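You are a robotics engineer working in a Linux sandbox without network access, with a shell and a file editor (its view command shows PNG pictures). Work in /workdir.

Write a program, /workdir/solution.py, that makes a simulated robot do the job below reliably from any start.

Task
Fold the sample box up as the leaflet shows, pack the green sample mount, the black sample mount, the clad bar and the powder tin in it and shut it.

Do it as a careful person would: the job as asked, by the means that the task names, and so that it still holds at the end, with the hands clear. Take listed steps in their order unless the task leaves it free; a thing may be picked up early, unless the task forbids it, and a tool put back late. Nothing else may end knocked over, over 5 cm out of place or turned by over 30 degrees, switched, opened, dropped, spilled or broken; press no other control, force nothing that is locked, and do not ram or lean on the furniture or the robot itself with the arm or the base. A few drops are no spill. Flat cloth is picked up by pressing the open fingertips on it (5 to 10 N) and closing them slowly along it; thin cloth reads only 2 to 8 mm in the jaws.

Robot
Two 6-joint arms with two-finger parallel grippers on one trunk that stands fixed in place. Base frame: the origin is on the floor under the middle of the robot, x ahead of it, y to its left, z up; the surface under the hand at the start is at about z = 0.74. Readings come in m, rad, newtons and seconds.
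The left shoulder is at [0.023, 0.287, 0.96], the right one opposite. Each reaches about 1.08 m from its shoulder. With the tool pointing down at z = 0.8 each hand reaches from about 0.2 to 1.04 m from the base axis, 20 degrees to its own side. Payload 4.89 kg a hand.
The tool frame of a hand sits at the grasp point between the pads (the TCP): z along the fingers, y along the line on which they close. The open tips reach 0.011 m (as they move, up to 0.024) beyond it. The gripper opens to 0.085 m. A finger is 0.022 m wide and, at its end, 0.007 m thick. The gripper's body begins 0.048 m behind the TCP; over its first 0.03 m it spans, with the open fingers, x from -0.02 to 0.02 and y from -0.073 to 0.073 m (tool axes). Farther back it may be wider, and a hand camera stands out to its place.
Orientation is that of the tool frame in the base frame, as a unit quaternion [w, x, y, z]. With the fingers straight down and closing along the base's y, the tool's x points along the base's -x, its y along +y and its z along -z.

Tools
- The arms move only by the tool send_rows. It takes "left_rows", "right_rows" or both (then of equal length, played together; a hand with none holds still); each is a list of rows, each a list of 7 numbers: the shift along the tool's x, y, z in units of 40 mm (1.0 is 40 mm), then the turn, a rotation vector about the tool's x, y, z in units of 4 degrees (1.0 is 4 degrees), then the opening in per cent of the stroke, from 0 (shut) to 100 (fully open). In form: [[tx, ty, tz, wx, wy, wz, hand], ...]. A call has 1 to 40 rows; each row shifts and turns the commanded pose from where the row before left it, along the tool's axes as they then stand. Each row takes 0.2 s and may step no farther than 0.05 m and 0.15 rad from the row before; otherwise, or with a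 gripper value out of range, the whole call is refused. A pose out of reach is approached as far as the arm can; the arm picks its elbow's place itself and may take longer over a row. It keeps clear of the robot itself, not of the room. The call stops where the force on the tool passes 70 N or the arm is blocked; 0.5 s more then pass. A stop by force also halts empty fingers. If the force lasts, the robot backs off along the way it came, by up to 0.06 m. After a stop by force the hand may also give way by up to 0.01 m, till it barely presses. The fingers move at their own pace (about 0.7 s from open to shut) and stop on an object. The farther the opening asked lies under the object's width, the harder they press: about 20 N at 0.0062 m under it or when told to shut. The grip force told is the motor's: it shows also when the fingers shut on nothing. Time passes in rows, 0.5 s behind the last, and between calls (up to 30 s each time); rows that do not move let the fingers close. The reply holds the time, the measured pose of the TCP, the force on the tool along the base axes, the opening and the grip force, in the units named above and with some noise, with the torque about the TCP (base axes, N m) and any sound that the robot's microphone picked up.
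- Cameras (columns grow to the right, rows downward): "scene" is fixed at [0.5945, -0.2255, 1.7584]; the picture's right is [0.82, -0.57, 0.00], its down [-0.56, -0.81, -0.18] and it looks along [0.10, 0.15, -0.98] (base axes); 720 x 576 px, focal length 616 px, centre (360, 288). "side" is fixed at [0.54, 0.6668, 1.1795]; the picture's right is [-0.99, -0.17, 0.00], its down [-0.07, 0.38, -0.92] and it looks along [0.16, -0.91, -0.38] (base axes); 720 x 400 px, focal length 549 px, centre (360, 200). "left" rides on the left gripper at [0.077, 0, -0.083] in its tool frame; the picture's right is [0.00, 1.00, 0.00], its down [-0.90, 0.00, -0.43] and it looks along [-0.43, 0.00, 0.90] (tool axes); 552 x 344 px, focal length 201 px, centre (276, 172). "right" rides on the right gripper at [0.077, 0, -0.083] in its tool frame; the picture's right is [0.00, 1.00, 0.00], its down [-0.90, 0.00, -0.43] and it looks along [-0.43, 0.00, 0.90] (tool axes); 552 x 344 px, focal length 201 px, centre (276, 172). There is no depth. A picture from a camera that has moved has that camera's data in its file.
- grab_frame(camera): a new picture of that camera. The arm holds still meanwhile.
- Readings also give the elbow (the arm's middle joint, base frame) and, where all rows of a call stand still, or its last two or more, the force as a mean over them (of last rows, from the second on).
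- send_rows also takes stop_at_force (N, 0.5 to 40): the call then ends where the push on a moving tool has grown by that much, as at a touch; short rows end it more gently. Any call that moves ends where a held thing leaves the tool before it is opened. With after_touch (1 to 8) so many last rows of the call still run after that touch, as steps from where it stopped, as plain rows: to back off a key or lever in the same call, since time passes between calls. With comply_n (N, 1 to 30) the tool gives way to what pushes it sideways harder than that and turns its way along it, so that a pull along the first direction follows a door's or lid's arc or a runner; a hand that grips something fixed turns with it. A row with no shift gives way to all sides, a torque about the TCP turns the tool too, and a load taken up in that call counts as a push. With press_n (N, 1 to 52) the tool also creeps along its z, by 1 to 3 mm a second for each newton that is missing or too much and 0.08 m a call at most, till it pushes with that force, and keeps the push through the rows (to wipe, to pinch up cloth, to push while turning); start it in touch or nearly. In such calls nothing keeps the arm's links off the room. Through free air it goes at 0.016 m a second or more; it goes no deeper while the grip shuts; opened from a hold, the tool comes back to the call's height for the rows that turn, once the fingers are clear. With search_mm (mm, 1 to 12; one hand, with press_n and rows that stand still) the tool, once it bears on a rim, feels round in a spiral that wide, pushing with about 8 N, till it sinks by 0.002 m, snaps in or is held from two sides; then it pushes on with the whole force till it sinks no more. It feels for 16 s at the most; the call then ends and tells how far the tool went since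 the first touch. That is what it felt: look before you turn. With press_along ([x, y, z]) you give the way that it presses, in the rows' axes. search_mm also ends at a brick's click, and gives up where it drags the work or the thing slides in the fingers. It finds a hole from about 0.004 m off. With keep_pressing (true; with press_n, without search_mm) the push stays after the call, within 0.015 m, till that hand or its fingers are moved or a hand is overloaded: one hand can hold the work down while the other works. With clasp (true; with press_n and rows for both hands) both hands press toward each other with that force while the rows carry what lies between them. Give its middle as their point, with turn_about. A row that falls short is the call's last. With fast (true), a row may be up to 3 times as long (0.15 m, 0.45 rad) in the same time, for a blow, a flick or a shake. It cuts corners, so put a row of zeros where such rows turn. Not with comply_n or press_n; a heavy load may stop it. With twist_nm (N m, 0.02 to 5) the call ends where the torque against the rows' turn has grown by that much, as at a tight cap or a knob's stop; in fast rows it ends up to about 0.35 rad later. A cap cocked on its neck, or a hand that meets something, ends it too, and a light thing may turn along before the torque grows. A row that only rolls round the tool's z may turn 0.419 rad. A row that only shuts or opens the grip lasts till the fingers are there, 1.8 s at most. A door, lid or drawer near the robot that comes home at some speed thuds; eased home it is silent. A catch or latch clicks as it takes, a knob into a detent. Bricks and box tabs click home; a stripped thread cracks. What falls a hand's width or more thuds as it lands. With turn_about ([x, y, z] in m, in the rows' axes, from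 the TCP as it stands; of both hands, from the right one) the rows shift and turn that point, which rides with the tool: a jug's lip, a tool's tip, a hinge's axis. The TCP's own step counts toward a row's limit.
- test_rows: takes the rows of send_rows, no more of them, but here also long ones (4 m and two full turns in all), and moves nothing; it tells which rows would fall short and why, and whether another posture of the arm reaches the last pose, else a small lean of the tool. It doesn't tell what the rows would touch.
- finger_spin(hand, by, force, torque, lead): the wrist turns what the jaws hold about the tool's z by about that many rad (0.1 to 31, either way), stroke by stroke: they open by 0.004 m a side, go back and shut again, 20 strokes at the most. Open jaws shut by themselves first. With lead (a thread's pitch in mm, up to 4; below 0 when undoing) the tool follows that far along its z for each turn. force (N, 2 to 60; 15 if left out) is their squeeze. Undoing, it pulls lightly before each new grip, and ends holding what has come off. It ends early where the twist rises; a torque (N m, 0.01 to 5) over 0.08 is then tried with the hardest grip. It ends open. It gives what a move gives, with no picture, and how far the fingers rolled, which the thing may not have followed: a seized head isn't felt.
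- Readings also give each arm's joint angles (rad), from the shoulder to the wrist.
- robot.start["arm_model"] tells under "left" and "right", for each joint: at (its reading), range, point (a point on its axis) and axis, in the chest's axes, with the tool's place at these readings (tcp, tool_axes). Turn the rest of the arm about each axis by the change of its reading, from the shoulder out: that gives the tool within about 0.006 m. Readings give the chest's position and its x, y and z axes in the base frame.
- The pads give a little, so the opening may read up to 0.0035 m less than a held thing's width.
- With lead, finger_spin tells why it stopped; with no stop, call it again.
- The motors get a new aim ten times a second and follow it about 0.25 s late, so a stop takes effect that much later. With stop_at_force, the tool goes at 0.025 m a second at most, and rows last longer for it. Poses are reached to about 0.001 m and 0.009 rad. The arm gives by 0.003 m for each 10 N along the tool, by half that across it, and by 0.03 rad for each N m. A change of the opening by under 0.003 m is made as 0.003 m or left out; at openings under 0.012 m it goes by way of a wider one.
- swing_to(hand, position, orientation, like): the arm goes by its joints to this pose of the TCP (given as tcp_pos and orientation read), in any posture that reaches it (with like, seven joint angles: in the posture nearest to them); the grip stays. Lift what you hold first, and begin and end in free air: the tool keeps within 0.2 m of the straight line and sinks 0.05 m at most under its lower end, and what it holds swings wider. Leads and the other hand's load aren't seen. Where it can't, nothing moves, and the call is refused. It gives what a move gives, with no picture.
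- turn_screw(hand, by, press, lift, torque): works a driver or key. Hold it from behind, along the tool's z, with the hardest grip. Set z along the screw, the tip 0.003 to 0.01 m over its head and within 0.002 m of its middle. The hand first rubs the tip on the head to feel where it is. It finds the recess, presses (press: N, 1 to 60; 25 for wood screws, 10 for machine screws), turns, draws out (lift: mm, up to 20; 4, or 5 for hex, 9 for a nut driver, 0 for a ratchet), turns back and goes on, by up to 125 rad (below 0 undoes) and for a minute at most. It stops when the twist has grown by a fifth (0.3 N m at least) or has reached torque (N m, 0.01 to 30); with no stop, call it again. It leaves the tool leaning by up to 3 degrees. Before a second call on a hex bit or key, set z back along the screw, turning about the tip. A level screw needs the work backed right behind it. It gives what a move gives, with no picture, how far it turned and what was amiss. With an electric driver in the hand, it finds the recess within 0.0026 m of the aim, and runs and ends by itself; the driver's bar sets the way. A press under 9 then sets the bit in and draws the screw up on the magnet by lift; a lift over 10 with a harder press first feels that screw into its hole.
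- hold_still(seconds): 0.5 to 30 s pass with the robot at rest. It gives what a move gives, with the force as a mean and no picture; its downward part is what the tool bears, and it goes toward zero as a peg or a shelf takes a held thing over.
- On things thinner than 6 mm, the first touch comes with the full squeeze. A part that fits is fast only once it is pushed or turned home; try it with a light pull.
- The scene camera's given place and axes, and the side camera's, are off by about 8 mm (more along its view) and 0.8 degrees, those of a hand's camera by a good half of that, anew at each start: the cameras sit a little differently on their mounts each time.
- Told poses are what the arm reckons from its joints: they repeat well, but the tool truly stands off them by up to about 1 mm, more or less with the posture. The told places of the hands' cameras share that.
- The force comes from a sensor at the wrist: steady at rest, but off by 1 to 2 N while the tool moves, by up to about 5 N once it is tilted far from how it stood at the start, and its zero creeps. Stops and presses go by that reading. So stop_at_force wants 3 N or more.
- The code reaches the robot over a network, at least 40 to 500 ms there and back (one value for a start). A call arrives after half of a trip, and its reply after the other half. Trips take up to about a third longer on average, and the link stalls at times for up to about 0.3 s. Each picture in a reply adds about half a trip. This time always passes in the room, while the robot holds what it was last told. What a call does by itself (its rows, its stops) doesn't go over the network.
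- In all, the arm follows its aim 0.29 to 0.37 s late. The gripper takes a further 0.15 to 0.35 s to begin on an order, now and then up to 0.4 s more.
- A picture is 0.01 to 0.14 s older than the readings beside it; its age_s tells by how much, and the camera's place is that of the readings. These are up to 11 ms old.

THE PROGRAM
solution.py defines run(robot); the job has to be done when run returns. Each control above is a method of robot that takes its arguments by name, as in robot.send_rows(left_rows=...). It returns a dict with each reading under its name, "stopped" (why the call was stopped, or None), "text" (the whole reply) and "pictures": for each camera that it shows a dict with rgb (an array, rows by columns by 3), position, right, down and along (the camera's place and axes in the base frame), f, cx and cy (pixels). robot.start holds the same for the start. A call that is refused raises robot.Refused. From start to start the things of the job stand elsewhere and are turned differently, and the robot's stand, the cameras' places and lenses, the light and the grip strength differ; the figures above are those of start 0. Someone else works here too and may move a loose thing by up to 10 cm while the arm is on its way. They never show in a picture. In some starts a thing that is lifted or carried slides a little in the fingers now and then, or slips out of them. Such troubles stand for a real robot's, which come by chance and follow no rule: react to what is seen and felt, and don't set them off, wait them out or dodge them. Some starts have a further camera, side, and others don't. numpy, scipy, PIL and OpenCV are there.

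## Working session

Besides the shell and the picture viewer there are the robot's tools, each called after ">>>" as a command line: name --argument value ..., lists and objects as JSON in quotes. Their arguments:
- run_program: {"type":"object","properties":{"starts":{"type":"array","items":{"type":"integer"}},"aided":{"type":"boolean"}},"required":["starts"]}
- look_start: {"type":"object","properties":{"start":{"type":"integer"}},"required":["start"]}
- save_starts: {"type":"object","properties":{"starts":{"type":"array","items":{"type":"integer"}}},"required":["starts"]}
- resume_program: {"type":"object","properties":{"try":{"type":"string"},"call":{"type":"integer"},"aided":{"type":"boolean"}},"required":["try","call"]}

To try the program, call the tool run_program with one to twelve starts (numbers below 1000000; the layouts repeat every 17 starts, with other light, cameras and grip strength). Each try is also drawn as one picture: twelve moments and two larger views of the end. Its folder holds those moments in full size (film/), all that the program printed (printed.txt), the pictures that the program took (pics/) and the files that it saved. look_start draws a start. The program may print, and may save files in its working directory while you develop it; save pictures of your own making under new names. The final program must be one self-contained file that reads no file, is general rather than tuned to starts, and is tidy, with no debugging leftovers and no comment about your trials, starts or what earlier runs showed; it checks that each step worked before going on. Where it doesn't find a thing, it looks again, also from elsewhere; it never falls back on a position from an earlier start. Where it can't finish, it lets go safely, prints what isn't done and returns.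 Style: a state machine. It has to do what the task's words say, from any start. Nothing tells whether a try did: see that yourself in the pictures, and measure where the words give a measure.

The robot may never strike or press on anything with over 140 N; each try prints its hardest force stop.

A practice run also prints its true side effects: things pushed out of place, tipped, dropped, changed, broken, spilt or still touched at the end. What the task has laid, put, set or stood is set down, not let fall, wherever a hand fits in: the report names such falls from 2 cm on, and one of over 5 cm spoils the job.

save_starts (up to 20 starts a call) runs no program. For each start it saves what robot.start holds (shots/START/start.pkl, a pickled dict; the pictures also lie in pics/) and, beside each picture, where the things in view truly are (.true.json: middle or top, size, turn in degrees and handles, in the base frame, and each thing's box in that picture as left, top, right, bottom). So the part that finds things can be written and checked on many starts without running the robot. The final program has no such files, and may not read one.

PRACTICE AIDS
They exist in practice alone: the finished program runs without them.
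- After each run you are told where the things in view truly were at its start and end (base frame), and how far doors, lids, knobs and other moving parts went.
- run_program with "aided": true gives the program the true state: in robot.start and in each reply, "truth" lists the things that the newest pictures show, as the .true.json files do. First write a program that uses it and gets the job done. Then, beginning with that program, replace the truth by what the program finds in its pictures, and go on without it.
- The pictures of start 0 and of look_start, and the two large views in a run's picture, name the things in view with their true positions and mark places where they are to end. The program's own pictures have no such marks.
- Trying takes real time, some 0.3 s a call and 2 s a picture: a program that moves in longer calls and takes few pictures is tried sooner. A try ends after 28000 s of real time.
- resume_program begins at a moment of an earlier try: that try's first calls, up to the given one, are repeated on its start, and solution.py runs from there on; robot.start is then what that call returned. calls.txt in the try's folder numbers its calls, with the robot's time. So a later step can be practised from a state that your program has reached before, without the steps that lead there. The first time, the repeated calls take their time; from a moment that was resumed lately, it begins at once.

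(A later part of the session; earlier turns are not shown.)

View /workdir/dev/o.png

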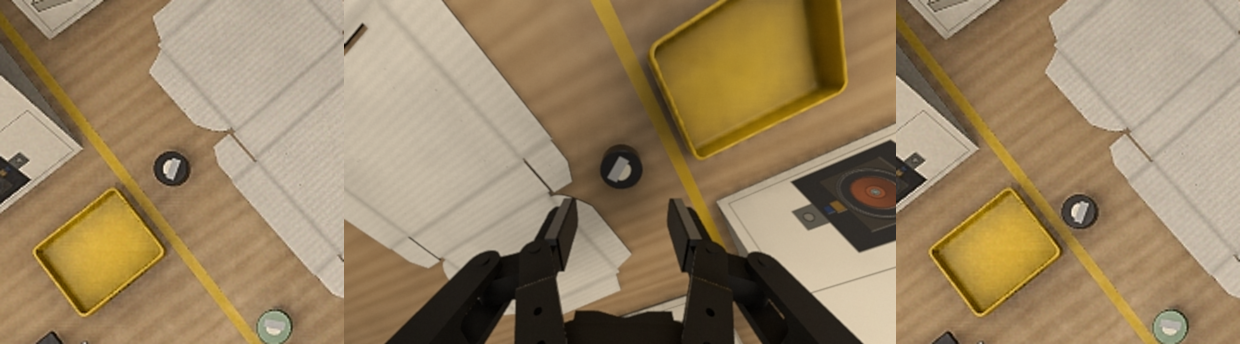

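>>> run_program --starts '[241,242,243,244,245,246,247,248,249,250,251,252]'

```text
start 241: the program ran to its end; ended at 1104 s after 530 calls; force stops 0; side effects: none; picture: runs/085_start241/film.png
truly, at the start (base frame, m): sample box middle [0.736, -0.228, 0.741], turned -83.0 degrees; green sample mount middle [0.597, 0.034, 0.75], turned 178.0 degrees; sample box inside top [0.738, -0.228, 0.743], turned -83.0 degrees; black sample mount middle [0.647, -0.044, 0.75], turned -179.0 degrees; clad bar middle [0.672, -0.482, 0.749], turned -129.0 degrees; powder tin middle [0.882, -0.448, 0.752], turned 118.0 degrees; outer cone middle [0.78, 0.215, 0.876], turned -90.0 degrees; sample box right front ear middle [0.652, -0.35, 0.741], turned to 0.0 degrees (shut 90.0, open 0.0); union nut middle [0.78, 0.215, 0.839], turned -90.0 degrees; sample box inner wall middle [0.595, -0.245, 0.741], turned to 0.0 degrees (shut 90.0, open 0.0); sample box wall top middle [0.618, -0.242, 0.741], turned to 0.0 degrees (shut 90.0, open 0.0); sample box right side middle [0.749, -0.339, 0.741], turned to 0.0 degrees (shut 90.0, open 0.0); sample box front wall middle [0.64, -0.24, 0.741], turned to -0.0 degrees (shut 90.0, open 0.0); sample box left front ear middle [0.626, -0.13, 0.741], turned to 0.0 degrees (shut 90.0, open 0.0); sample box left side middle [0.723, -0.118, 0.741], turned to 0.0 degrees (shut 90.0, open 0.0); sample box right back ear middle [0.844, -0.327, 0.741], turned to 0.0 degrees (shut 90.0, open 0.0)
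truly, at the end (base frame, m): sample box middle [0.643, -0.186, 0.741], turned -84.0 degrees; green sample mount middle [0.613, -0.156, 0.753], turned 177.0 degrees; sample box inside top [0.644, -0.186, 0.743], turned -84.0 degrees; black sample mount middle [0.667, -0.149, 0.753], turned -173.0 degrees; clad bar middle [0.678, -0.214, 0.752], turned -83.0 degrees; powder tin middle [0.622, -0.221, 0.755], turned 124.0 degrees; sample box right front ear middle [0.577, -0.261, 0.761], turned to 89.5 degrees (shut 90.0, open 0.0); sample box wall top middle [0.569, -0.194, 0.781], turned to 88.5 degrees (shut 90.0, open 0.0); sample box front wall middle [0.566, -0.195, 0.761], turned to 89.2 degrees (shut 90.0, open 0.0); sample box inner wall middle [0.573, -0.194, 0.761], turned to 90.5 degrees (shut 90.0, open 0.0); sample box lid flap middle [0.579, -0.193, 0.759], turned to 99.3 degrees (shut 90.0, open 0.0); sample box left front ear middle [0.562, -0.127, 0.761], turned to 89.5 degrees (shut 90.0, open 0.0); sample box right side middle [0.653, -0.277, 0.761], turned to 89.4 degrees (shut 90.0, open 0.0); sample box right lid wing middle [0.655, -0.273, 0.762], turned to 87.1 degrees (shut 90.0, open 0.0); sample box lid middle [0.647, -0.186, 0.777], turned to 92.0 degrees (shut 90.0, open 0.0)
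truly, parts that move: sample box right front ear turns from 90 (shut) to 0 (open) degrees: 0 at the start, -43.2 to 151.2 on the way, 89.5 at the end; sample box inner wall turns from 90 (shut) to 0 (open) degrees: 0 at the start, -0.5 to 109.4 on the way, 90.5 at the end; sample box wall top turns from 90 (shut) to 0 (open) degrees: 0 at the start, -0.9 to 98.5 on the way, 88.5 at the end; sample box right side turns from 90 (shut) to 0 (open) degrees: 0 at the start, -0.1 to 150.1 on the way, 89.4 at the end; sample box front wall turns from 90 (shut) to 0 (open) degrees: -0 at the start, -0 to 90.8 on the way, 89.2 at the end; sample box left front ear turns from 90 (shut) to 0 (open) degrees: 0 at the start, -39.2 to 162.5 on the way, 89.5 at the end; sample box left side turns from 90 (shut) to 0 (open) degrees: 0 at the start, -0.1 to 149 on the way, 89.3 at the end; sample box right back ear turns from 90 (shut) to 0 (open) degrees: 0 at the start, -43.1 to 153.1 on the way, 90.1 at the end
park black sample mount: the black sample mount is not between the fingers
pack clad bar: the clad bar slipped out of the fingers
The box is folded, packed and shut.

start 242: the program ran to its end; ended at 1222 s after 561 calls; force stops 0; side effects: none; picture: runs/085_start242/film.png
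truly, at the start (base frame, m): sample box middle [0.664, -0.212, 0.742], turned 88.0 degrees; green sample mount middle [0.588, 0.11, 0.75], turned 97.0 degrees; sample box inside top [0.663, -0.212, 0.743], turned 88.0 degrees; black sample mount middle [0.634, -0.017, 0.75], turned -150.0 degrees; clad bar middle [0.612, -0.418, 0.749], turned -68.0 degrees; powder tin middle [0.741, -0.423, 0.752], turned -152.0 degrees; outer cone middle [0.63, 0.265, 0.876], turned -90.0 degrees; sample box left lid wing middle [0.472, -0.308, 0.741], turned to 0.0 degrees (shut 90.0, open 0.0); union nut middle [0.63, 0.265, 0.839], turned -90.0 degrees; sample box left back ear middle [0.566, -0.32, 0.742], turned to 0.0 degrees (shut 90.0, open 0.0); sample box lid middle [0.477, -0.207, 0.741], turned to 0.1 degrees (shut 90.0, open 0.0); sample box lid flap middle [0.39, -0.204, 0.741], turned to -0.0 degrees (shut 90.0, open 0.0); scrap tray middle [0.71, 0.11, 0.752], turned -90.0 degrees; sample box left side middle [0.661, -0.323, 0.742], turned to -0.0 degrees (shut 90.0, open 0.0); sample box back wall middle [0.568, -0.209, 0.742], turned to -0.1 degrees (shut 90.0, open 0.0); sample box right back ear middle [0.572, -0.098, 0.742], turned to 0.0 degrees (shut 90.0, open 0.0)
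truly, at the end (base frame, m): sample box middle [0.509, -0.143, 0.741], turned -89.0 degrees; green sample mount middle [0.483, -0.111, 0.753], turned 99.0 degrees; sample box inside top [0.511, -0.143, 0.743], turned -89.0 degrees; black sample mount middle [0.539, -0.11, 0.753], turned -146.0 degrees; clad bar middle [0.543, -0.176, 0.752], turned -89.0 degrees; powder tin middle [0.488, -0.176, 0.755], turned -150.0 degrees; sample box right front ear middle [0.437, -0.212, 0.761], turned to 89.5 degrees (shut 90.0, open 0.0); sample box wall top middle [0.436, -0.145, 0.78], turned to 90.1 degrees (shut 90.0, open 0.0); sample box right side middle [0.511, -0.235, 0.761], turned to 89.6 degrees (shut 90.0, open 0.0); sample box right lid wing middle [0.514, -0.231, 0.763], turned to 87.1 degrees (shut 90.0, open 0.0); sample box front wall middle [0.432, -0.145, 0.761], turned to 89.2 degrees (shut 90.0, open 0.0); sample box inner wall middle [0.44, -0.145, 0.761], turned to 88.9 degrees (shut 90.0, open 0.0); sample box lid flap middle [0.445, -0.145, 0.76], turned to 96.8 degrees (shut 90.0, open 0.0); outer cone middle [0.63, 0.265, 0.876], turned -90.0 degrees; union nut middle [0.63, 0.265, 0.839], turned -90.0 degrees; burnt lens middle [0.6, 0.405, 0.748], turned -90.0 degrees
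truly, parts that move: sample box left lid wing turns from 90 (shut) to 0 (open) degrees: 0 at the start, 0 to 123.9 on the way, 87.1 at the end; sample box left back ear turns from 90 (shut) to 0 (open) degrees: 0 at the start, -39.2 to 155.9 on the way, 90.7 at the end; sample box lid turns from 90 (shut) to 0 (open) degrees: 0.1 at the start, -0.3 to 91.6 on the way, 91.6 at the end; sample box lid flap turns from 90 (shut) to 0 (open) degrees: -0 at the start, -0 to 163.4 on the way, 96.8 at the end; sample box left side turns from 90 (shut) to 0 (open) degrees: -0 at the start, -0.1 to 149 on the way, 89.5 at the end; sample box back wall turns from 90 (shut) to 0 (open) degrees: -0.1 at the start, -0.3 to 85.6 on the way, 85.6 at the end; sample box right back ear turns from 90 (shut) to 0 (open) degrees: 0 at the start, -45.3 to 151.7 on the way, 90.1 at the end; sample box right lid wing turns from 90 (shut) to 0 (open) degrees: 0 at the start, 0 to 123 on the way, 87.1 at the end
pack clad bar: the clad bar slipped out of the fingers
The box is folded, packed and shut.

start 243: the program ran to its end; ended at 1081 s after 481 calls; force stops 0; side effects: none; picture: runs/085_start243/film.png
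truly, at the start (base frame, m): sample box middle [0.685, -0.215, 0.742], turned -109.0 degrees; green sample mount middle [0.681, 0.153, 0.75], turned 27.0 degrees; sample box inside top [0.687, -0.215, 0.743], turned -109.0 degrees; black sample mount middle [0.825, -0.027, 0.75], turned -129.0 degrees; clad bar middle [0.57, -0.438, 0.749], turned 141.0 degrees; powder tin middle [0.808, -0.469, 0.752], turned 65.0 degrees; outer cone middle [0.73, 0.315, 0.876], turned -90.0 degrees; union nut middle [0.73, 0.315, 0.839], turned -90.0 degrees; sample box right front ear middle [0.557, -0.287, 0.742], turned to -0.0 degrees (shut 90.0, open 0.0); sample box right side middle [0.649, -0.32, 0.742], turned to -0.0 degrees (shut 90.0, open 0.0); sample box left front ear middle [0.629, -0.078, 0.742], turned to -0.0 degrees (shut 90.0, open 0.0); sample box right back ear middle [0.739, -0.351, 0.742], turned to 0.0 degrees (shut 90.0, open 0.0); scrap tray middle [0.81, 0.16, 0.752], turned -90.0 degrees; sample box front wall middle [0.594, -0.183, 0.742], turned to -0.0 degrees (shut 90.0, open 0.0); sample box wall top middle [0.573, -0.176, 0.742], turned to 0.0 degrees (shut 90.0, open 0.0); sample box inner wall middle [0.551, -0.168, 0.742], turned to 0.0 degrees (shut 90.0, open 0.0)
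truly, at the end (base frame, m): sample box middle [0.593, -0.146, 0.741], turned -85.0 degrees; green sample mount middle [0.565, -0.115, 0.753], turned 31.0 degrees; sample box inside top [0.595, -0.146, 0.743], turned -85.0 degrees; black sample mount middle [0.62, -0.111, 0.753], turned -123.0 degrees; clad bar middle [0.628, -0.177, 0.752], turned 95.0 degrees; powder tin middle [0.573, -0.181, 0.755], turned 70.0 degrees; sample box right front ear middle [0.525, -0.22, 0.761], turned to 89.5 degrees (shut 90.0, open 0.0); sample box wall top middle [0.52, -0.152, 0.78], turned to 91.1 degrees (shut 90.0, open 0.0); sample box front wall middle [0.517, -0.153, 0.761], turned to 89.2 degrees (shut 90.0, open 0.0); sample box inner wall middle [0.524, -0.152, 0.761], turned to 87.9 degrees (shut 90.0, open 0.0); sample box lid flap middle [0.529, -0.152, 0.76], turned to 98.9 degrees (shut 90.0, open 0.0); sample box right side middle [0.601, -0.238, 0.761], turned to 89.5 degrees (shut 90.0, open 0.0); sample box right lid wing middle [0.603, -0.234, 0.763], turned to 87.1 degrees (shut 90.0, open 0.0); sample box left front ear middle [0.514, -0.085, 0.761], turned to 89.5 degrees (shut 90.0, open 0.0); sample box lid middle [0.598, -0.146, 0.778], turned to 91.4 degrees (shut 90.0, open 0.0); outer cone middle [0.73, 0.315, 0.876], turned -90.0 degrees
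truly, parts that move: sample box right front ear turns from 90 (shut) to 0 (open) degrees: -0 at the start, -43.8 to 154.9 on the way, 89.5 at the end; sample box right side turns from 90 (shut) to 0 (open) degrees: -0 at the start, -0.1 to 150.2 on the way, 89.5 at the end; sample box left front ear turns from 90 (shut) to 0 (open) degrees: -0 at the start, -38.2 to 156.7 on the way, 89.5 at the end; sample box right back ear turns from 90 (shut) to 0 (open) degrees: 0 at the start, -43.8 to 156.3 on the way, 91 at the end; sample box front wall turns from 90 (shut) to 0 (open) degrees: -0 at the start, -0 to 90.7 on the way, 89.2 at the end; sample box wall top turns from 90 (shut) to 0 (open) degrees: 0 at the start, -0.5 to 98.4 on the way, 91.1 at the end; sample box inner wall turns from 90 (shut) to 0 (open) degrees: 0 at the start, -0.3 to 108.5 on the way, 87.9 at the end; sample box back wall turns from 90 (shut) to 0 (open) degrees: -0.1 at the start, -0.3 to 90.7 on the way, 90.7 at the end
The box is folded, packed and shut.

start 244: the program ran to its end; ended at 949 s after 447 calls; force stops 0; side effects: none; picture: runs/085_start244/film.png
truly, at the start (base frame, m): sample box middle [0.663, -0.213, 0.741], turned -69.0 degrees; green sample mount middle [0.594, 0.042, 0.75], turned 85.0 degrees; sample box inside top [0.664, -0.212, 0.743], turned -69.0 degrees; black sample mount middle [0.682, 0.036, 0.75], turned -111.0 degrees; clad bar middle [0.732, -0.418, 0.749], turned 112.0 degrees; powder tin middle [0.63, -0.446, 0.752], turned 78.0 degrees; outer cone middle [0.73, 0.265, 0.876], turned -90.0 degrees; union nut middle [0.73, 0.265, 0.839], turned -90.0 degrees; sample box right front ear middle [0.612, -0.352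, 0.741], turned to 0.0 degrees (shut 90.0, open 0.0); scrap tray middle [0.81, 0.11, 0.752], turned -90.0 degrees; sample box left back ear middle [0.711, -0.075, 0.741], turned to 0.0 degrees (shut 90.0, open 0.0); sample box inner wall middle [0.531, -0.265, 0.741], turned to 0.0 degrees (shut 90.0, open 0.0); sample box left side middle [0.622, -0.11, 0.741], turned to 0.0 degrees (shut 90.0, open 0.0); sample box wall top middle [0.552, -0.257, 0.741], turned to -0.0 degrees (shut 90.0, open 0.0); sample box right side middle [0.703, -0.317, 0.741], turned to 0.0 degrees (shut 90.0, open 0.0); sample box front wall middle [0.573, -0.248, 0.741], turned to -0.0 degrees (shut 90.0, open 0.0)
truly, at the end (base frame, m): sample box middle [0.595, -0.151, 0.741], turned -83.0 degrees; green sample mount middle [0.564, -0.122, 0.753], turned 93.0 degrees; sample box inside top [0.596, -0.151, 0.743], turned -83.0 degrees; black sample mount middle [0.618, -0.114, 0.753], turned -103.0 degrees; clad bar middle [0.631, -0.179, 0.752], turned 98.0 degrees; powder tin middle [0.575, -0.187, 0.755], turned 87.0 degrees; sample box right front ear middle [0.531, -0.228, 0.761], turned to 89.5 degrees (shut 90.0, open 0.0); sample box wall top middle [0.522, -0.161, 0.781], turned to 88.4 degrees (shut 90.0, open 0.0); sample box front wall middle [0.518, -0.161, 0.761], turned to 89.2 degrees (shut 90.0, open 0.0); sample box inner wall middle [0.525, -0.16, 0.761], turned to 90.6 degrees (shut 90.0, open 0.0); sample box lid flap middle [0.532, -0.16, 0.76], turned to 102.4 degrees (shut 90.0, open 0.0); sample box right side middle [0.607, -0.242, 0.761], turned to 89.4 degrees (shut 90.0, open 0.0); sample box right lid wing middle [0.609, -0.238, 0.763], turned to 87.1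 degrees (shut 90.0, open 0.0); sample box left front ear middle [0.513, -0.094, 0.761], turned to 89.5 degrees (shut 90.0, open 0.0); sample box lid middle [0.599, -0.151, 0.777], turned to 91.7 degrees (shut 90.0, open 0.0); outer cone middle [0.73, 0.265, 0.876], turned -90.0 degrees
truly, parts that move: sample box right front ear turns from 90 (shut) to 0 (open) degrees: 0 at the start, -40.9 to 153.3 on the way, 89.5 at the end; sample box left back ear turns from 90 (shut) to 0 (open) degrees: 0 at the start, -43.8 to 156.9 on the way, 91.3 at the end; sample box inner wall turns from 90 (shut) to 0 (open) degrees: 0 at the start, -0.5 to 109.2 on the way, 90.6 at the end; sample box left side turns from 90 (shut) to 0 (open) degrees: 0 at the start, -0.1 to 150.2 on the way, 89.5 at the end; sample box wall top turns from 90 (shut) to 0 (open) degrees: -0 at the start, -0.5 to 98.3 on the way, 88.4 at the end; sample box right side turns from 90 (shut) to 0 (open) degrees: 0 at the start, 0 to 149.6 on the way, 89.4 at the end; sample box front wall turns from 90 (shut) to 0 (open) degrees: -0 at the start, -0 to 90.7 on the way, 89.2 at the end; sample box left front ear turns from 90 (shut) to 0 (open) degrees: 0 at the start, -43.8 to 155.7 on the way, 89.5 at the end
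The box is folded, packed and shut.

start 245: the program ran to its end; ended at 1180 s after 472 calls; force stops 0; side effects: none; picture: runs/085_start245/film.png
truly, at the start (base frame, m): sample box middle [0.62, -0.109, 0.741], turned -117.0 degrees; green sample mount middle [0.599, 0.182, 0.75], turned -162.0 degrees; sample box inside top [0.621, -0.11, 0.743], turned -117.0 degrees; black sample mount middle [0.584, 0.111, 0.75], turned -168.0 degrees; clad bar middle [0.467, -0.339, 0.749], turned 64.0 degrees; powder tin middle [0.492, -0.478, 0.752], turned -54.0 degrees; outer cone middle [0.63, 0.315, 0.876], turned -90.0 degrees; union nut middle [0.63, 0.315, 0.839], turned -90.0 degrees; scrap tray middle [0.71, 0.16, 0.752], turned -90.0 degrees; sample box left front ear middle [0.584, 0.034, 0.741], turned to 0.0 degrees (shut 90.0, open 0.0); sample box left side middle [0.671, -0.01, 0.741], turned to 0.0 degrees (shut 90.0, open 0.0); sample box wall top middle [0.514, -0.054, 0.741], turned to 0.0 degrees (shut 90.0, open 0.0); sample box front wall middle [0.534, -0.065, 0.741], turned to -0.0 degrees (shut 90.0, open 0.0); sample box inner wall middle [0.494, -0.044, 0.741], turned to 0.0 degrees (shut 90.0, open 0.0); sample box left back ear middle [0.755, -0.054, 0.741], turned to 0.0 degrees (shut 90.0, open 0.0); head leaflet middle [0.919, 0.315, 0.873], turned -90.0 degrees
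truly, at the end (base frame, m): sample box middle [0.515, -0.134, 0.741], turned -86.0 degrees; green sample mount middle [0.486, -0.102, 0.753], turned -159.0 degrees; sample box inside top [0.517, -0.134, 0.743], turned -86.0 degrees; black sample mount middle [0.541, -0.098, 0.753], turned -165.0 degrees; clad bar middle [0.548, -0.165, 0.752], turned 94.0 degrees; powder tin middle [0.495, -0.168, 0.755], turned -51.0 degrees; sample box right front ear middle [0.446, -0.206, 0.761], turned to 89.5 degrees (shut 90.0, open 0.0); outer cone middle [0.63, 0.315, 0.876], turned -90.0 degrees; sample box wall top middle [0.441, -0.139, 0.78], turned to 89.3 degrees (shut 90.0, open 0.0); sample box right side middle [0.521, -0.226, 0.761], turned to 89.4 degrees (shut 90.0, open 0.0); sample box right lid wing middle [0.523, -0.222, 0.763], turned to 87.1 degrees (shut 90.0, open 0.0); union nut middle [0.63, 0.315, 0.839], turned -90.0 degrees; sample box front wall middle [0.438, -0.139, 0.761], turned to 89.2 degrees (shut 90.0, open 0.0); sample box inner wall middle [0.445, -0.139, 0.761], turned to 89.7 degrees (shut 90.0, open 0.0); sample box lid flap middle [0.451, -0.139, 0.759], turned to 99.0 degrees (shut 90.0, open 0.0); burnt lens middle [0.6, 0.455, 0.748], turned -90.0 degrees
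truly, parts that move: sample box left front ear turns from 90 (shut) to 0 (open) degrees: 0 at the start, -43.7 to 152.1 on the way, 89.5 at the end; sample box left side turns from 90 (shut) to 0 (open) degrees: 0 at the start, -0.1 to 150.2 on the way, 89.4 at the end; sample box wall top turns from 90 (shut) to 0 (open) degrees: 0 at the start, -0.7 to 98.4 on the way, 89.3 at the end; sample box front wall turns from 90 (shut) to 0 (open) degrees: -0 at the start, -0 to 90.7 on the way, 89.2 at the end; sample box inner wall turns from 90 (shut) to 0 (open) degrees: 0 at the start, -0.8 to 109.4 on the way, 89.7 at the end; sample box left back ear turns from 90 (shut) to 0 (open) degrees: 0 at the start, -43.7 to 156.5 on the way, 91 at the end; sample box right front ear turns from 90 (shut) to 0 (open) degrees: 0 at the start, -42.5 to 151.8 on the way, 89.5 at the end; sample box right side turns from 90 (shut) to 0 (open) degrees: 0 at the start, -0.1 to 149.8 on the way, 89.4 at the end
The box is folded, packed and shut.

start 246: the program ran to its end; ended at 1066 s after 489 calls; force stops 0; side effects: none; picture: runs/085_start246/film.png
truly, at the start (base frame, m): sample box middle [0.57, -0.135, 0.741], turned -77.0 degrees; green sample mount middle [0.594, 0.137, 0.75], turned -100.0 degrees; sample box inside top [0.572, -0.134, 0.743], turned -77.0 degrees; black sample mount middle [0.541, 0.054, 0.75], turned -107.0 degrees; clad bar middle [0.534, -0.432, 0.749], turned -110.0 degrees; powder tin middle [0.74, -0.37, 0.752], turned -47.0 degrees; outer cone middle [0.63, 0.315, 0.876], turned -90.0 degrees; union nut middle [0.63, 0.315, 0.839], turned -90.0 degrees; scrap tray middle [0.71, 0.16, 0.752], turned -90.0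 degrees; sample box right front ear middle [0.501, -0.265, 0.741], turned to 0.0 degrees (shut 90.0, open 0.0); sample box left lid wing middle [0.732, 0.008, 0.741], turned to 0.0 degrees (shut 90.0, open 0.0); sample box left back ear middle [0.638, -0.005, 0.741], turned to 0.0 degrees (shut 90.0, open 0.0); sample box right side middle [0.596, -0.243, 0.741], turned to 0.0 degrees (shut 90.0, open 0.0); sample box left side middle [0.545, -0.027, 0.741], turned to 0.0 degrees (shut 90.0, open 0.0); head leaflet middle [0.919, 0.315, 0.873], turned -90.0 degrees; sample box lid middle [0.752, -0.092, 0.741], turned to 0.0 degrees (shut 90.0, open 0.0)
truly, at the end (base frame, m): sample box middle [0.515, -0.143, 0.741], turned -83.0 degrees; green sample mount middle [0.484, -0.112, 0.753], turned -94.0 degrees; sample box inside top [0.516, -0.143, 0.743], turned -83.0 degrees; black sample mount middle [0.539, -0.106, 0.753], turned -100.0 degrees; clad bar middle [0.549, -0.172, 0.752], turned -84.0 degrees; powder tin middle [0.495, -0.177, 0.755], turned -40.0 degrees; sample box right front ear middle [0.45, -0.219, 0.761], turned to 89.5 degrees (shut 90.0, open 0.0); sample box wall top middle [0.442, -0.152, 0.78], turned to 91.8 degrees (shut 90.0, open 0.0); outer cone middle [0.63, 0.315, 0.876], turned -90.0 degrees; sample box front wall middle [0.438, -0.152, 0.761], turned to 89.2 degrees (shut 90.0, open 0.0); sample box inner wall middle [0.446, -0.151, 0.761], turned to 87.2 degrees (shut 90.0, open 0.0); sample box right side middle [0.526, -0.234, 0.761], turned to 89.5 degrees (shut 90.0, open 0.0); sample box right lid wing middle [0.528, -0.23, 0.762], turned to 87.1 degrees (shut 90.0, open 0.0); union nut middle [0.63, 0.315, 0.839],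 turned -90.0 degrees; sample box lid flap middle [0.452, -0.151, 0.758], turned to 99.5 degrees (shut 90.0, open 0.0); burnt lens middle [0.6, 0.455, 0.748], turned -90.0 degrees
truly, parts that move: sample box right front ear turns from 90 (shut) to 0 (open) degrees: 0 at the start, -45.9 to 153.6 on the way, 89.5 at the end; sample box left lid wing turns from 90 (shut) to 0 (open) degrees: 0 at the start, 0 to 123.6 on the way, 87.1 at the end; sample box left back ear turns from 90 (shut) to 0 (open) degrees: 0 at the start, -39.6 to 156.7 on the way, 90.1 at the end; sample box right side turns from 90 (shut) to 0 (open) degrees: 0 at the start, -0.1 to 150.7 on the way, 89.5 at the end; sample box left side turns from 90 (shut) to 0 (open) degrees: 0 at the start, -0.1 to 149.2 on the way, 89.3 at the end; sample box lid turns from 90 (shut) to 0 (open) degrees: 0 at the start, -0.2 to 92.2 on the way, 92.2 at the end; sample box inner wall turns from 90 (shut) to 0 (open) degrees: 0 at the start, -0.3 to 108.8 on the way, 87.2 at the end; sample box wall top turns from 90 (shut) to 0 (open) degrees: 0 at the start, -0.4 to 98.5 on the way, 91.8 at the end
The box is folded, packed and shut.

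start 247: the program ran to its end; ended at 1004 s after 487 calls; force stops 0; side effects: none; picture: runs/085_start247/film.png
truly, at the start (base frame, m): sample box middle [0.664, -0.183, 0.741], turned -120.0 degrees; green sample mount middle [0.681, 0.134, 0.75], turned 155.0 degrees; sample box inside top [0.665, -0.184, 0.743], turned -120.0 degrees; black sample mount middle [0.72, 0.017, 0.75], turned 121.0 degrees; clad bar middle [0.636, -0.487, 0.749], turned 34.0 degrees; powder tin middle [0.598, -0.375, 0.752], turned 55.0 degrees; sample box right front ear middle [0.524, -0.231, 0.741], turned to 0.0 degrees (shut 90.0, open 0.0); sample box right side middle [0.609, -0.28, 0.741], turned to 0.0 degrees (shut 90.0, open 0.0); sample box left front ear middle [0.634, -0.039, 0.741], turned to 0.0 degrees (shut 90.0, open 0.0); outer cone middle [0.73, 0.315, 0.876], turned -90.0 degrees; union nut middle [0.73, 0.315, 0.839], turned -90.0 degrees; sample box inner wall middle [0.541, -0.113, 0.741], turned to 0.0 degrees (shut 90.0, open 0.0); sample box wall top middle [0.56, -0.124, 0.741], turned to 0.0 degrees (shut 90.0, open 0.0); sample box right back ear middle [0.692, -0.327, 0.741], turned to 0.0 degrees (shut 90.0, open 0.0); sample box front wall middle [0.58, -0.136, 0.741], turned to -0.0 degrees (shut 90.0, open 0.0); sample box left side middle [0.719, -0.086, 0.741], turned to 0.0 degrees (shut 90.0, open 0.0)
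truly, at the end (base frame, m): sample box middle [0.594, -0.142, 0.741], turned -88.0 degrees; green sample mount middle [0.569, -0.109, 0.753], turned 157.0 degrees; sample box inside top [0.596, -0.142, 0.743], turned -88.0 degrees; black sample mount middle [0.622, -0.107, 0.753], turned 123.0 degrees; clad bar middle [0.628, -0.177, 0.752], turned 92.0 degrees; powder tin middle [0.572, -0.175, 0.755], turned 57.0 degrees; sample box right front ear middle [0.523, -0.212, 0.761], turned to 89.5 degrees (shut 90.0, open 0.0); sample box wall top middle [0.521, -0.144, 0.781], turned to 88.5 degrees (shut 90.0, open 0.0); sample box front wall middle [0.518, -0.145, 0.761], turned to 89.2 degrees (shut 90.0, open 0.0); sample box inner wall middle [0.525, -0.144, 0.761], turned to 90.4 degrees (shut 90.0, open 0.0); sample box lid flap middle [0.531, -0.144, 0.758], turned to 98.3 degrees (shut 90.0, open 0.0); sample box right side middle [0.598, -0.234, 0.761], turned to 89.3 degrees (shut 90.0, open 0.0); sample box right lid wing middle [0.6, -0.229, 0.762], turned to 87.1 degrees (shut 90.0, open 0.0); sample box left front ear middle [0.519, -0.077, 0.761], turned to 89.5 degrees (shut 90.0, open 0.0); sample box lid middle [0.599, -0.142, 0.777], turned to 92.2 degrees (shut 90.0, open 0.0); outer cone middle [0.73, 0.315, 0.876], turned -90.0 degrees
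truly, parts that move: sample box right front ear turns from 90 (shut) to 0 (open) degrees: 0 at the start, -43.6 to 152.9 on the way, 89.5 at the end; sample box right side turns from 90 (shut) to 0 (open) degrees: 0 at the start, -0.1 to 150.2 on the way, 89.3 at the end; sample box left front ear turns from 90 (shut) to 0 (open) degrees: 0 at the start, -40.9 to 152.9 on the way, 89.5 at the end; sample box inner wall turns from 90 (shut) to 0 (open) degrees: 0 at the start, -0.5 to 109.6 on the way, 90.4 at the end; sample box wall top turns from 90 (shut) to 0 (open) degrees: 0 at the start, -0.5 to 98.3 on the way, 88.5 at the end; sample box right back ear turns from 90 (shut) to 0 (open) degrees: 0 at the start, -43.5 to 152.8 on the way, 90 at the end; sample box front wall turns from 90 (shut) to 0 (open) degrees: -0 at the start, -0 to 90.7 on the way, 89.2 at the end; sample box left side turns from 90 (shut) to 0 (open) degrees: 0 at the start, -0.1 to 149.5 on the way, 89.3 at the end
The box is folded, packed and shut.

start 248: the program ran to its end; ended at 1140 s after 471 calls; force stops 0; side effects: none; picture: runs/085_start248/film.png
truly, at the start (base frame, m): sample box middle [0.613, -0.225, 0.742], turned -64.0 degrees; green sample mount middle [0.466, -0.064, 0.75], turned 173.0 degrees; sample box inside top [0.615, -0.225, 0.743], turned -64.0 degrees; black sample mount middle [0.576, -0.031, 0.75], turned -170.0 degrees; clad bar middle [0.467, -0.442, 0.749], turned 25.0 degrees; powder tin middle [0.61, -0.454, 0.752], turned 139.0 degrees; outer cone middle [0.63, 0.215, 0.876], turned -90.0 degrees; union nut middle [0.63, 0.215, 0.839], turned -90.0 degrees; scrap tray middle [0.71, 0.06, 0.752], turned -90.0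 degrees; sample box right front ear middle [0.574, -0.368, 0.742], turned to -0.0 degrees (shut 90.0, open 0.0); sample box left back ear middle [0.65, -0.084, 0.742], turned to 0.0 degrees (shut 90.0, open 0.0); sample box left side middle [0.564, -0.126, 0.742], turned to -0.0 degrees (shut 90.0, open 0.0); sample box left lid wing middle [0.739, -0.051, 0.741], turned to 0.0 degrees (shut 90.0, open 0.0); sample box right side middle [0.662, -0.325, 0.742], turned to -0.0 degrees (shut 90.0, open 0.0); sample box left front ear middle [0.477, -0.169, 0.742], turned to -0.0 degrees (shut 90.0, open 0.0); sample box inner wall middle [0.486, -0.288, 0.742], turned to 0.0 degrees (shut 90.0, open 0.0)
truly, at the end (base frame, m): sample box middle [0.514, -0.185, 0.741], turned -86.0 degrees; green sample mount middle [0.487, -0.155, 0.753], turned 162.0 degrees; sample box inside top [0.516, -0.185, 0.743], turned -86.0 degrees; black sample mount middle [0.542, -0.15, 0.753], turned -165.0 degrees; clad bar middle [0.547, -0.22, 0.752], turned 94.0 degrees; powder tin middle [0.492, -0.22, 0.755], turned 144.0 degrees; sample box right front ear middle [0.446, -0.258, 0.761], turned to 89.5 degrees (shut 90.0, open 0.0); sample box wall top middle [0.441, -0.19, 0.78], turned to 89.8 degrees (shut 90.0, open 0.0); sample box front wall middle [0.438, -0.19, 0.761], turned to 89.2 degrees (shut 90.0, open 0.0); sample box inner wall middle [0.445, -0.19, 0.761], turned to 89.2 degrees (shut 90.0, open 0.0); sample box lid flap middle [0.451, -0.19, 0.759], turned to 98.3 degrees (shut 90.0, open 0.0); sample box right side middle [0.52, -0.277, 0.761], turned to 89.3 degrees (shut 90.0, open 0.0); sample box right lid wing middle [0.523, -0.273, 0.762], turned to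 87.1 degrees (shut 90.0, open 0.0); sample box lid middle [0.519, -0.185, 0.777], turned to 92.1 degrees (shut 90.0, open 0.0); sample box left front ear middle [0.436, -0.123, 0.761], turned to 89.5 degrees (shut 90.0, open 0.0); burnt lens middle [0.6, 0.355, 0.748], turned -90.0 degrees
truly, parts that move: sample box right front ear turns from 90 (shut) to 0 (open) degrees: -0 at the start, -44 to 153.9 on the way, 89.5 at the end; sample box left back ear turns from 90 (shut) to 0 (open) degrees: 0 at the start, -41.9 to 154.7 on the way, 90.7 at the end; sample box left side turns from 90 (shut) to 0 (open) degrees: -0 at the start, -0.1 to 149.7 on the way, 89.3 at the end; sample box left lid wing turns from 90 (shut) to 0 (open) degrees: 0 at the start, 0 to 124 on the way, 87.1 at the end; sample box right side turns from 90 (shut) to 0 (open) degrees: -0 at the start, -0.1 to 150.2 on the way, 89.3 at the end; sample box left front ear turns from 90 (shut) to 0 (open) degrees: -0 at the start, -41.9 to 153.5 on the way, 89.5 at the end; sample box inner wall turns from 90 (shut) to 0 (open) degrees: 0 at the start, -0.2 to 109.7 on the way, 89.2 at the end; sample box wall top turns from 90 (shut) to 0 (open) degrees: 0 at the start, -0.4 to 98.3 on the way, 89.8 at the end
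The box is folded, packed and shut.

start 249: the program ran to its end; ended at 1172 s after 508 calls; force stops 0; side effects: none; picture: runs/085_start249/film.png
truly, at the start (base frame, m): sample box middle [0.579, -0.287, 0.742], turned -104.0 degrees; green sample mount middle [0.566, -0.004, 0.75], turned 153.0 degrees; sample box inside top [0.58, -0.288, 0.743], turned -104.0 degrees; black sample mount middle [0.468, -0.082, 0.75], turned -112.0 degrees; clad bar middle [0.634, -0.481, 0.749], turned -104.0 degrees; powder tin middle [0.769, -0.435, 0.755], turned -49.0 degrees; sample box right front ear middle [0.457, -0.37, 0.741], turned to 0.0 degrees (shut 90.0, open 0.0); outer cone middle [0.63, 0.215, 0.876], turned -90.0 degrees; union nut middle [0.63, 0.215, 0.839], turned -90.0 degrees; sample box right side middle [0.551, -0.395, 0.741], turned to 0.0 degrees (shut 90.0, open 0.0); sample box inner wall middle [0.441, -0.252, 0.742], turned to 0.0 degrees (shut 90.0, open 0.0); sample box wall top middle [0.463, -0.258, 0.742], turned to 0.0 degrees (shut 90.0, open 0.0); sample box front wall middle [0.485, -0.263, 0.742], turned to 0.0 degrees (shut 90.0, open 0.0); scrap tray middle [0.71, 0.06, 0.752], turned -90.0 degrees; sample box left front ear middle [0.512, -0.156, 0.742], turned to -0.0 degrees (shut 90.0, open 0.0); sample box left side middle [0.606, -0.18, 0.742], turned to -0.0 degrees (shut 90.0, open 0.0)
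truly, at the end (base frame, m): sample box middle [0.516, -0.183, 0.741], turned -85.0 degrees; green sample mount middle [0.488, -0.15, 0.753], turned 155.0 degrees; sample box inside top [0.518, -0.183, 0.743], turned -85.0 degrees; black sample mount middle [0.543, -0.145, 0.753], turned -107.0 degrees; clad bar middle [0.551, -0.214, 0.752], turned -85.0 degrees; powder tin middle [0.497, -0.216, 0.755], turned -44.0 degrees; sample box right front ear middle [0.45, -0.257, 0.761], turned to 89.5 degrees (shut 90.0, open 0.0); sample box wall top middle [0.443, -0.19, 0.78], turned to 90.3 degrees (shut 90.0, open 0.0); sample box front wall middle [0.44, -0.19, 0.761], turned to 89.2 degrees (shut 90.0, open 0.0); sample box inner wall middle [0.447, -0.19, 0.761], turned to 88.7 degrees (shut 90.0, open 0.0); sample box lid flap middle [0.453, -0.189, 0.759], turned to 98.3 degrees (shut 90.0, open 0.0); sample box right side middle [0.525, -0.274, 0.761], turned to 89.5 degrees (shut 90.0, open 0.0); sample box right lid wing middle [0.527, -0.27, 0.762], turned to 87.1 degrees (shut 90.0, open 0.0); sample box lid middle [0.521, -0.183, 0.777], turned to 92.0 degrees (shut 90.0, open 0.0); sample box left front ear middle [0.437, -0.123, 0.761], turned to 89.5 degrees (shut 90.0, open 0.0); burnt lens middle [0.6, 0.355, 0.748], turned -90.0 degrees
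truly, parts that move: sample box right front ear turns from 90 (shut) to 0 (open) degrees: 0 at the start, -49.2 to 152.9 on the way, 89.5 at the end; sample box right side turns from 90 (shut) to 0 (open) degrees: 0 at the start, -0.1 to 151.6 on the way, 89.5 at the end; sample box inner wall turns from 90 (shut) to 0 (open) degrees: 0 at the start, -0.8 to 109.6 on the way, 88.7 at the end; sample box wall top turns from 90 (shut) to 0 (open) degrees: 0 at the start, -0.7 to 98.8 on the way, 90.3 at the end; sample box front wall turns from 90 (shut) to 0 (open) degrees: 0 at the start, 0 to 90.8 on the way, 89.2 at the end; sample box left front ear turns from 90 (shut) to 0 (open) degrees: -0 at the start, -42 to 155.1 on the way, 89.5 at the end; sample box left side turns from 90 (shut) to 0 (open) degrees: -0 at the start, -0.1 to 149.7 on the way, 89.3 at the end; sample box right back ear turns from 90 (shut) to 0 (open) degrees: 0 at the start, -49.2 to 152.7 on the way, 90 at the end
park green sample mount: the fingers came down on something
The box is folded, packed and shut.

start 250: the program ran to its end; ended at 1087 s after 471 calls; force stops 1, the hardest at 70 N; side effects: none; picture: runs/085_start250/film.png
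truly, at the start (base frame, m): sample box middle [0.562, -0.19, 0.741], turned -65.0 degrees; green sample mount middle [0.535, 0.058, 0.75], turned -35.0 degrees; sample box inside top [0.563, -0.189, 0.743], turned -65.0 degrees; black sample mount middle [0.605, 0.087, 0.75], turned -111.0 degrees; clad bar middle [0.659, -0.488, 0.749], turned -155.0 degrees; powder tin middle [0.581, -0.407, 0.752], turned 88.0 degrees; outer cone middle [0.63, 0.265, 0.876], turned -90.0 degrees; union nut middle [0.63, 0.265, 0.839], turned -90.0 degrees; scrap tray middle [0.71, 0.11, 0.752], turned -90.0 degrees; sample box right front ear middle [0.521, -0.332, 0.741], turned to 0.0 degrees (shut 90.0, open 0.0); sample box inner wall middle [0.434, -0.25, 0.741], turned to 0.0 degrees (shut 90.0, open 0.0); sample box wall top middle [0.454, -0.241, 0.741], turned to -0.0 degrees (shut 90.0, open 0.0); sample box left back ear middle [0.601, -0.049, 0.741], turned to 0.0 degrees (shut 90.0, open 0.0); sample box left lid wing middle [0.69, -0.017, 0.741], turned to 0.0 degrees (shut 90.0, open 0.0); sample box front wall middle [0.475, -0.231, 0.741], turned to -0.0 degrees (shut 90.0, open 0.0); sample box left side middle [0.514, -0.089, 0.741], turned to 0.0 degrees (shut 90.0, open 0.0)
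truly, at the end (base frame, m): sample box middle [0.52, -0.147, 0.741], turned -85.0 degrees; green sample mount middle [0.49, -0.117, 0.753], turned -31.0 degrees; sample box inside top [0.521, -0.147, 0.743], turned -85.0 degrees; black sample mount middle [0.544, -0.112, 0.753], turned -105.0 degrees; clad bar middle [0.555, -0.181, 0.752], turned -85.0 degrees; powder tin middle [0.498, -0.183, 0.755], turned 93.0 degrees; sample box right front ear middle [0.452, -0.22, 0.761], turned to 89.5 degrees (shut 90.0, open 0.0); sample box wall top middle [0.446, -0.153, 0.78], turned to 89.2 degrees (shut 90.0, open 0.0); sample box front wall middle [0.443, -0.153, 0.761], turned to 89.2 degrees (shut 90.0, open 0.0); sample box right side middle [0.527, -0.238, 0.761], turned to 89.6 degrees (shut 90.0, open 0.0); sample box inner wall middle [0.45, -0.153, 0.761], turned to 89.8 degrees (shut 90.0, open 0.0); sample box right lid wing middle [0.529, -0.234, 0.763], turned to 87.1 degrees (shut 90.0, open 0.0); sample box lid flap middle [0.455, -0.152, 0.76], turned to 96.8 degrees (shut 90.0, open 0.0); outer cone middle [0.63, 0.265, 0.876], turned -90.0 degrees; union nut middle [0.63, 0.265, 0.839], turned -90.0 degrees; burnt lens middle [0.6, 0.405, 0.748], turned -90.0 degrees
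truly, parts that move: sample box right front ear turns from 90 (shut) to 0 (open) degrees: 0 at the start, -49.6 to 154.4 on the way, 89.5 at the end; sample box inner wall turns from 90 (shut) to 0 (open) degrees: 0 at the start, -0.7 to 109 on the way, 89.8 at the end; sample box wall top turns from 90 (shut) to 0 (open) degrees: -0 at the start, -0.2 to 98.8 on the way, 89.2 at the end; sample box left back ear turns from 90 (shut) to 0 (open) degrees: 0 at the start, -42.5 to 157.4 on the way, 90.5 at the end; sample box left lid wing turns from 90 (shut) to 0 (open) degrees: 0 at the start, 0 to 123.5 on the way, 87.1 at the end; sample box front wall turns from 90 (shut) to 0 (open) degrees: -0 at the start, -0 to 90.8 on the way, 89.2 at the end; sample box left side turns from 90 (shut) to 0 (open) degrees: 0 at the start, -0.1 to 149.9 on the way, 89.5 at the end; sample box left front ear turns from 90 (shut) to 0 (open) degrees: 0 at the start, -42.5 to 151.2 on the way, 89.5 at the end
turn_ears left: stopped in row 18 (right hand): the force on the tool passed its limit at 70 N (the readings are from after the stop); the commanded pose is now the measured one
The box is folded, packed and shut.

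start 251: the program ran to its end; ended at 976 s after 474 calls; force stops 0; side effects: none; picture: runs/085_start251/film.png
truly, at the start (base frame, m): sample box middle [0.713, -0.14, 0.741], turned -87.0 degrees; green sample mount middle [0.618, 0.032, 0.75], turned 40.0 degrees; sample box inside top [0.714, -0.14, 0.743], turned -87.0 degrees; black sample mount middle [0.835, 0.038, 0.75], turned -58.0 degrees; clad bar middle [0.58, -0.363, 0.749], turned 102.0 degrees; powder tin middle [0.741, -0.411, 0.752], turned 127.0 degrees; sample box right front ear middle [0.621, -0.256, 0.741], turned to 0.0 degrees (shut 90.0, open 0.0); outer cone middle [0.73, 0.315, 0.876], turned -90.0 degrees; sample box inner wall middle [0.571, -0.147, 0.741], turned to 0.0 degrees (shut 90.0, open 0.0); union nut middle [0.73, 0.315, 0.839], turned -90.0 degrees; sample box wall top middle [0.594, -0.146, 0.741], turned to 0.0 degrees (shut 90.0, open 0.0); sample box right side middle [0.718, -0.251, 0.741], turned to 0.0 degrees (shut 90.0, open 0.0); sample box left front ear middle [0.61, -0.034, 0.741], turned to 0.0 degrees (shut 90.0, open 0.0); sample box front wall middle [0.617, -0.145, 0.741], turned to -0.0 degrees (shut 90.0, open 0.0); sample box left side middle [0.708, -0.029, 0.741], turned to 0.0 degrees (shut 90.0, open 0.0); scrap tray middle [0.81, 0.16, 0.752], turned -90.0 degrees
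truly, at the end (base frame, m): sample box middle [0.595, -0.136, 0.741], turned -86.0 degrees; green sample mount middle [0.567, -0.103, 0.753], turned 44.0 degrees; sample box inside top [0.597, -0.136, 0.743], turned -86.0 degrees; black sample mount middle [0.621, -0.1, 0.753], turned -54.0 degrees; clad bar middle [0.628, -0.167, 0.752], turned 95.0 degrees; powder tin middle [0.575, -0.17, 0.755], turned 131.0 degrees; sample box right front ear middle [0.527, -0.209, 0.761], turned to 89.5 degrees (shut 90.0, open 0.0); sample box wall top middle [0.522, -0.142, 0.78], turned to 92.1 degrees (shut 90.0, open 0.0); sample box front wall middle [0.519, -0.142, 0.761], turned to 89.2 degrees (shut 90.0, open 0.0); sample box inner wall middle [0.526, -0.141, 0.761], turned to 86.9 degrees (shut 90.0, open 0.0); sample box lid flap middle [0.532, -0.141, 0.759], turned to 100.1 degrees (shut 90.0, open 0.0); sample box right side middle [0.602, -0.227, 0.761], turned to 89.5 degrees (shut 90.0, open 0.0); sample box right lid wing middle [0.605, -0.223, 0.763], turned to 87.1 degrees (shut 90.0, open 0.0); sample box left front ear middle [0.517, -0.074, 0.761], turned to 89.5 degrees (shut 90.0, open 0.0); outer cone middle [0.73, 0.315, 0.876], turned -90.0 degrees; sample box lid middle [0.6, -0.135, 0.777], turned to 91.9 degrees (shut 90.0, open 0.0)
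truly, parts that move: sample box right front ear turns from 90 (shut) to 0 (open) degrees: 0 at the start, -43.5 to 151.6 on the way, 89.5 at the end; sample box inner wall turns from 90 (shut) to 0 (open) degrees: 0 at the start, -0.3 to 108.9 on the way, 86.9 at the end; sample box wall top turns from 90 (shut) to 0 (open) degrees: 0 at the start, -0.7 to 98.2 on the way, 92.1 at the end; sample box right side turns from 90 (shut) to 0 (open) degrees: 0 at the start, -0.1 to 150.1 on the way, 89.5 at the end; sample box left front ear turns from 90 (shut) to 0 (open) degrees: 0 at the start, -39.9 to 152.5 on the way, 89.5 at the end; sample box front wall turns from 90 (shut) to 0 (open) degrees: -0 at the start, -0 to 90.7 on the way, 89.2 at the end; sample box left side turns from 90 (shut) to 0 (open) degrees: 0 at the start, -0.1 to 149.3 on the way, 89.3 at the end; sample box back wall turns from 90 (shut) to 0 (open) degrees: -0 at the start, -0.3 to 90.6 on the way, 90.6 at the end
The box is folded, packed and shut.

start 252: the program ran to its end; ended at 1116 s after 516 calls; force stops 0; side effects: none; picture: runs/085_start252/film.png
truly, at the start (base frame, m): sample box middle [0.666, -0.234, 0.741], turned -119.0 degrees; green sample mount middle [0.661, 0.084, 0.75], turned 90.0 degrees; sample box inside top [0.667, -0.235, 0.743], turned -119.0 degrees; black sample mount middle [0.604, -0.013, 0.75], turned 51.0 degrees; clad bar middle [0.574, -0.554, 0.749], turned -12.0 degrees; powder tin middle [0.663, -0.428, 0.752], turned -103.0 degrees; sample box right back ear middle [0.695, -0.378, 0.741], turned to 0.0 degrees (shut 90.0, open 0.0); sample box right side middle [0.611, -0.331, 0.741], turned to 0.0 degrees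 (shut 90.0, open 0.0); sample box left front ear middle [0.635, -0.09, 0.741], turned to 0.0 degrees (shut 90.0, open 0.0); sample box inner wall middle [0.542, -0.165, 0.741], turned to 0.0 degrees (shut 90.0, open 0.0); sample box right lid wing middle [0.782, -0.416, 0.741], turned to 0.0 degrees (shut 90.0, open 0.0); sample box wall top middle [0.562, -0.176, 0.741], turned to 0.0 degrees (shut 90.0, open 0.0); sample box right front ear middle [0.527, -0.283, 0.741], turned to 0.0 degrees (shut 90.0, open 0.0); sample box front wall middle [0.582, -0.187, 0.741], turned to -0.0 degrees (shut 90.0, open 0.0); outer cone middle [0.68, 0.265, 0.876], turned -90.0 degrees; sample box left side middle [0.72, -0.137, 0.741], turned to 0.0 degrees (shut 90.0, open 0.0)
truly, at the end (base frame, m): sample box middle [0.561, -0.138, 0.741], turned -85.0 degrees; green sample mount middle [0.661, 0.084, 0.75], turned 90.0 degrees; sample box inside top [0.563, -0.138, 0.743], turned -85.0 degrees; black sample mount middle [0.572, 0.05, 0.75], turned 52.0 degrees; clad bar middle [0.574, -0.554, 0.749], turned -12.0 degrees; powder tin middle [0.579, -0.395, 0.752], turned -102.0 degrees; sample box right front ear middle [0.494, -0.212, 0.761], turned to 89.5 degrees (shut 90.0, open 0.0); sample box wall top middle [0.488, -0.144, 0.781], turned to 90.2 degrees (shut 90.0, open 0.0); sample box front wall middle [0.485, -0.145, 0.761], turned to 89.2 degrees (shut 90.0, open 0.0); sample box inner wall middle [0.492, -0.144, 0.761], turned to 88.7 degrees (shut 90.0, open 0.0); sample box right side middle [0.569, -0.23, 0.761], turned to 89.5 degrees (shut 90.0, open 0.0); outer cone middle [0.68, 0.265, 0.876], turned -90.0 degrees; union nut middle [0.68, 0.265,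 0.839], turned -90.0 degrees; burnt lens middle [0.65, 0.405, 0.748], turned -90.0 degrees; sample box left front ear middle [0.482, -0.077, 0.761], turned to 89.5 degrees (shut 90.0, open 0.0); sample box right back ear middle [0.64, -0.201, 0.761], turned to 89.5 degrees (shut 90.0, open 0.0)
truly, parts that move: sample box right back ear turns from 90 (shut) to 0 (open) degrees: 0 at the start, -46 to 153.5 on the way, 89.5 at the end; sample box right side turns from 90 (shut) to 0 (open) degrees: 0 at the start, -0.1 to 150.8 on the way, 89.5 at the end; sample box left front ear turns from 90 (shut) to 0 (open) degrees: 0 at the start, -37.6 to 153.9 on the way, 89.5 at the end; sample box inner wall turns from 90 (shut) to 0 (open) degrees: 0 at the start, -0.6 to 109.5 on the way, 88.7 at the end; sample box right lid wing turns from 90 (shut) to 0 (open) degrees: 0 at the start, 0 to 123.4 on the way, 64.4 at the end; sample box wall top turns from 90 (shut) to 0 (open) degrees: 0 at the start, -0.4 to 98.5 on the way, 90.2 at the end; sample box right front ear turns from 90 (shut) to 0 (open) degrees: 0 at the start, -46.1 to 153.3 on the way, 89.5 at the end; sample box front wall turns from 90 (shut) to 0 (open) degrees: -0 at the start, -0 to 90.7 on the way, 89.2 at the end
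Gave up at 'bend back wall'. Not done: folding the box, packing the green sample mount, packing the black sample mount, packing the clad bar, packing the powder tin, shutting the box.
```

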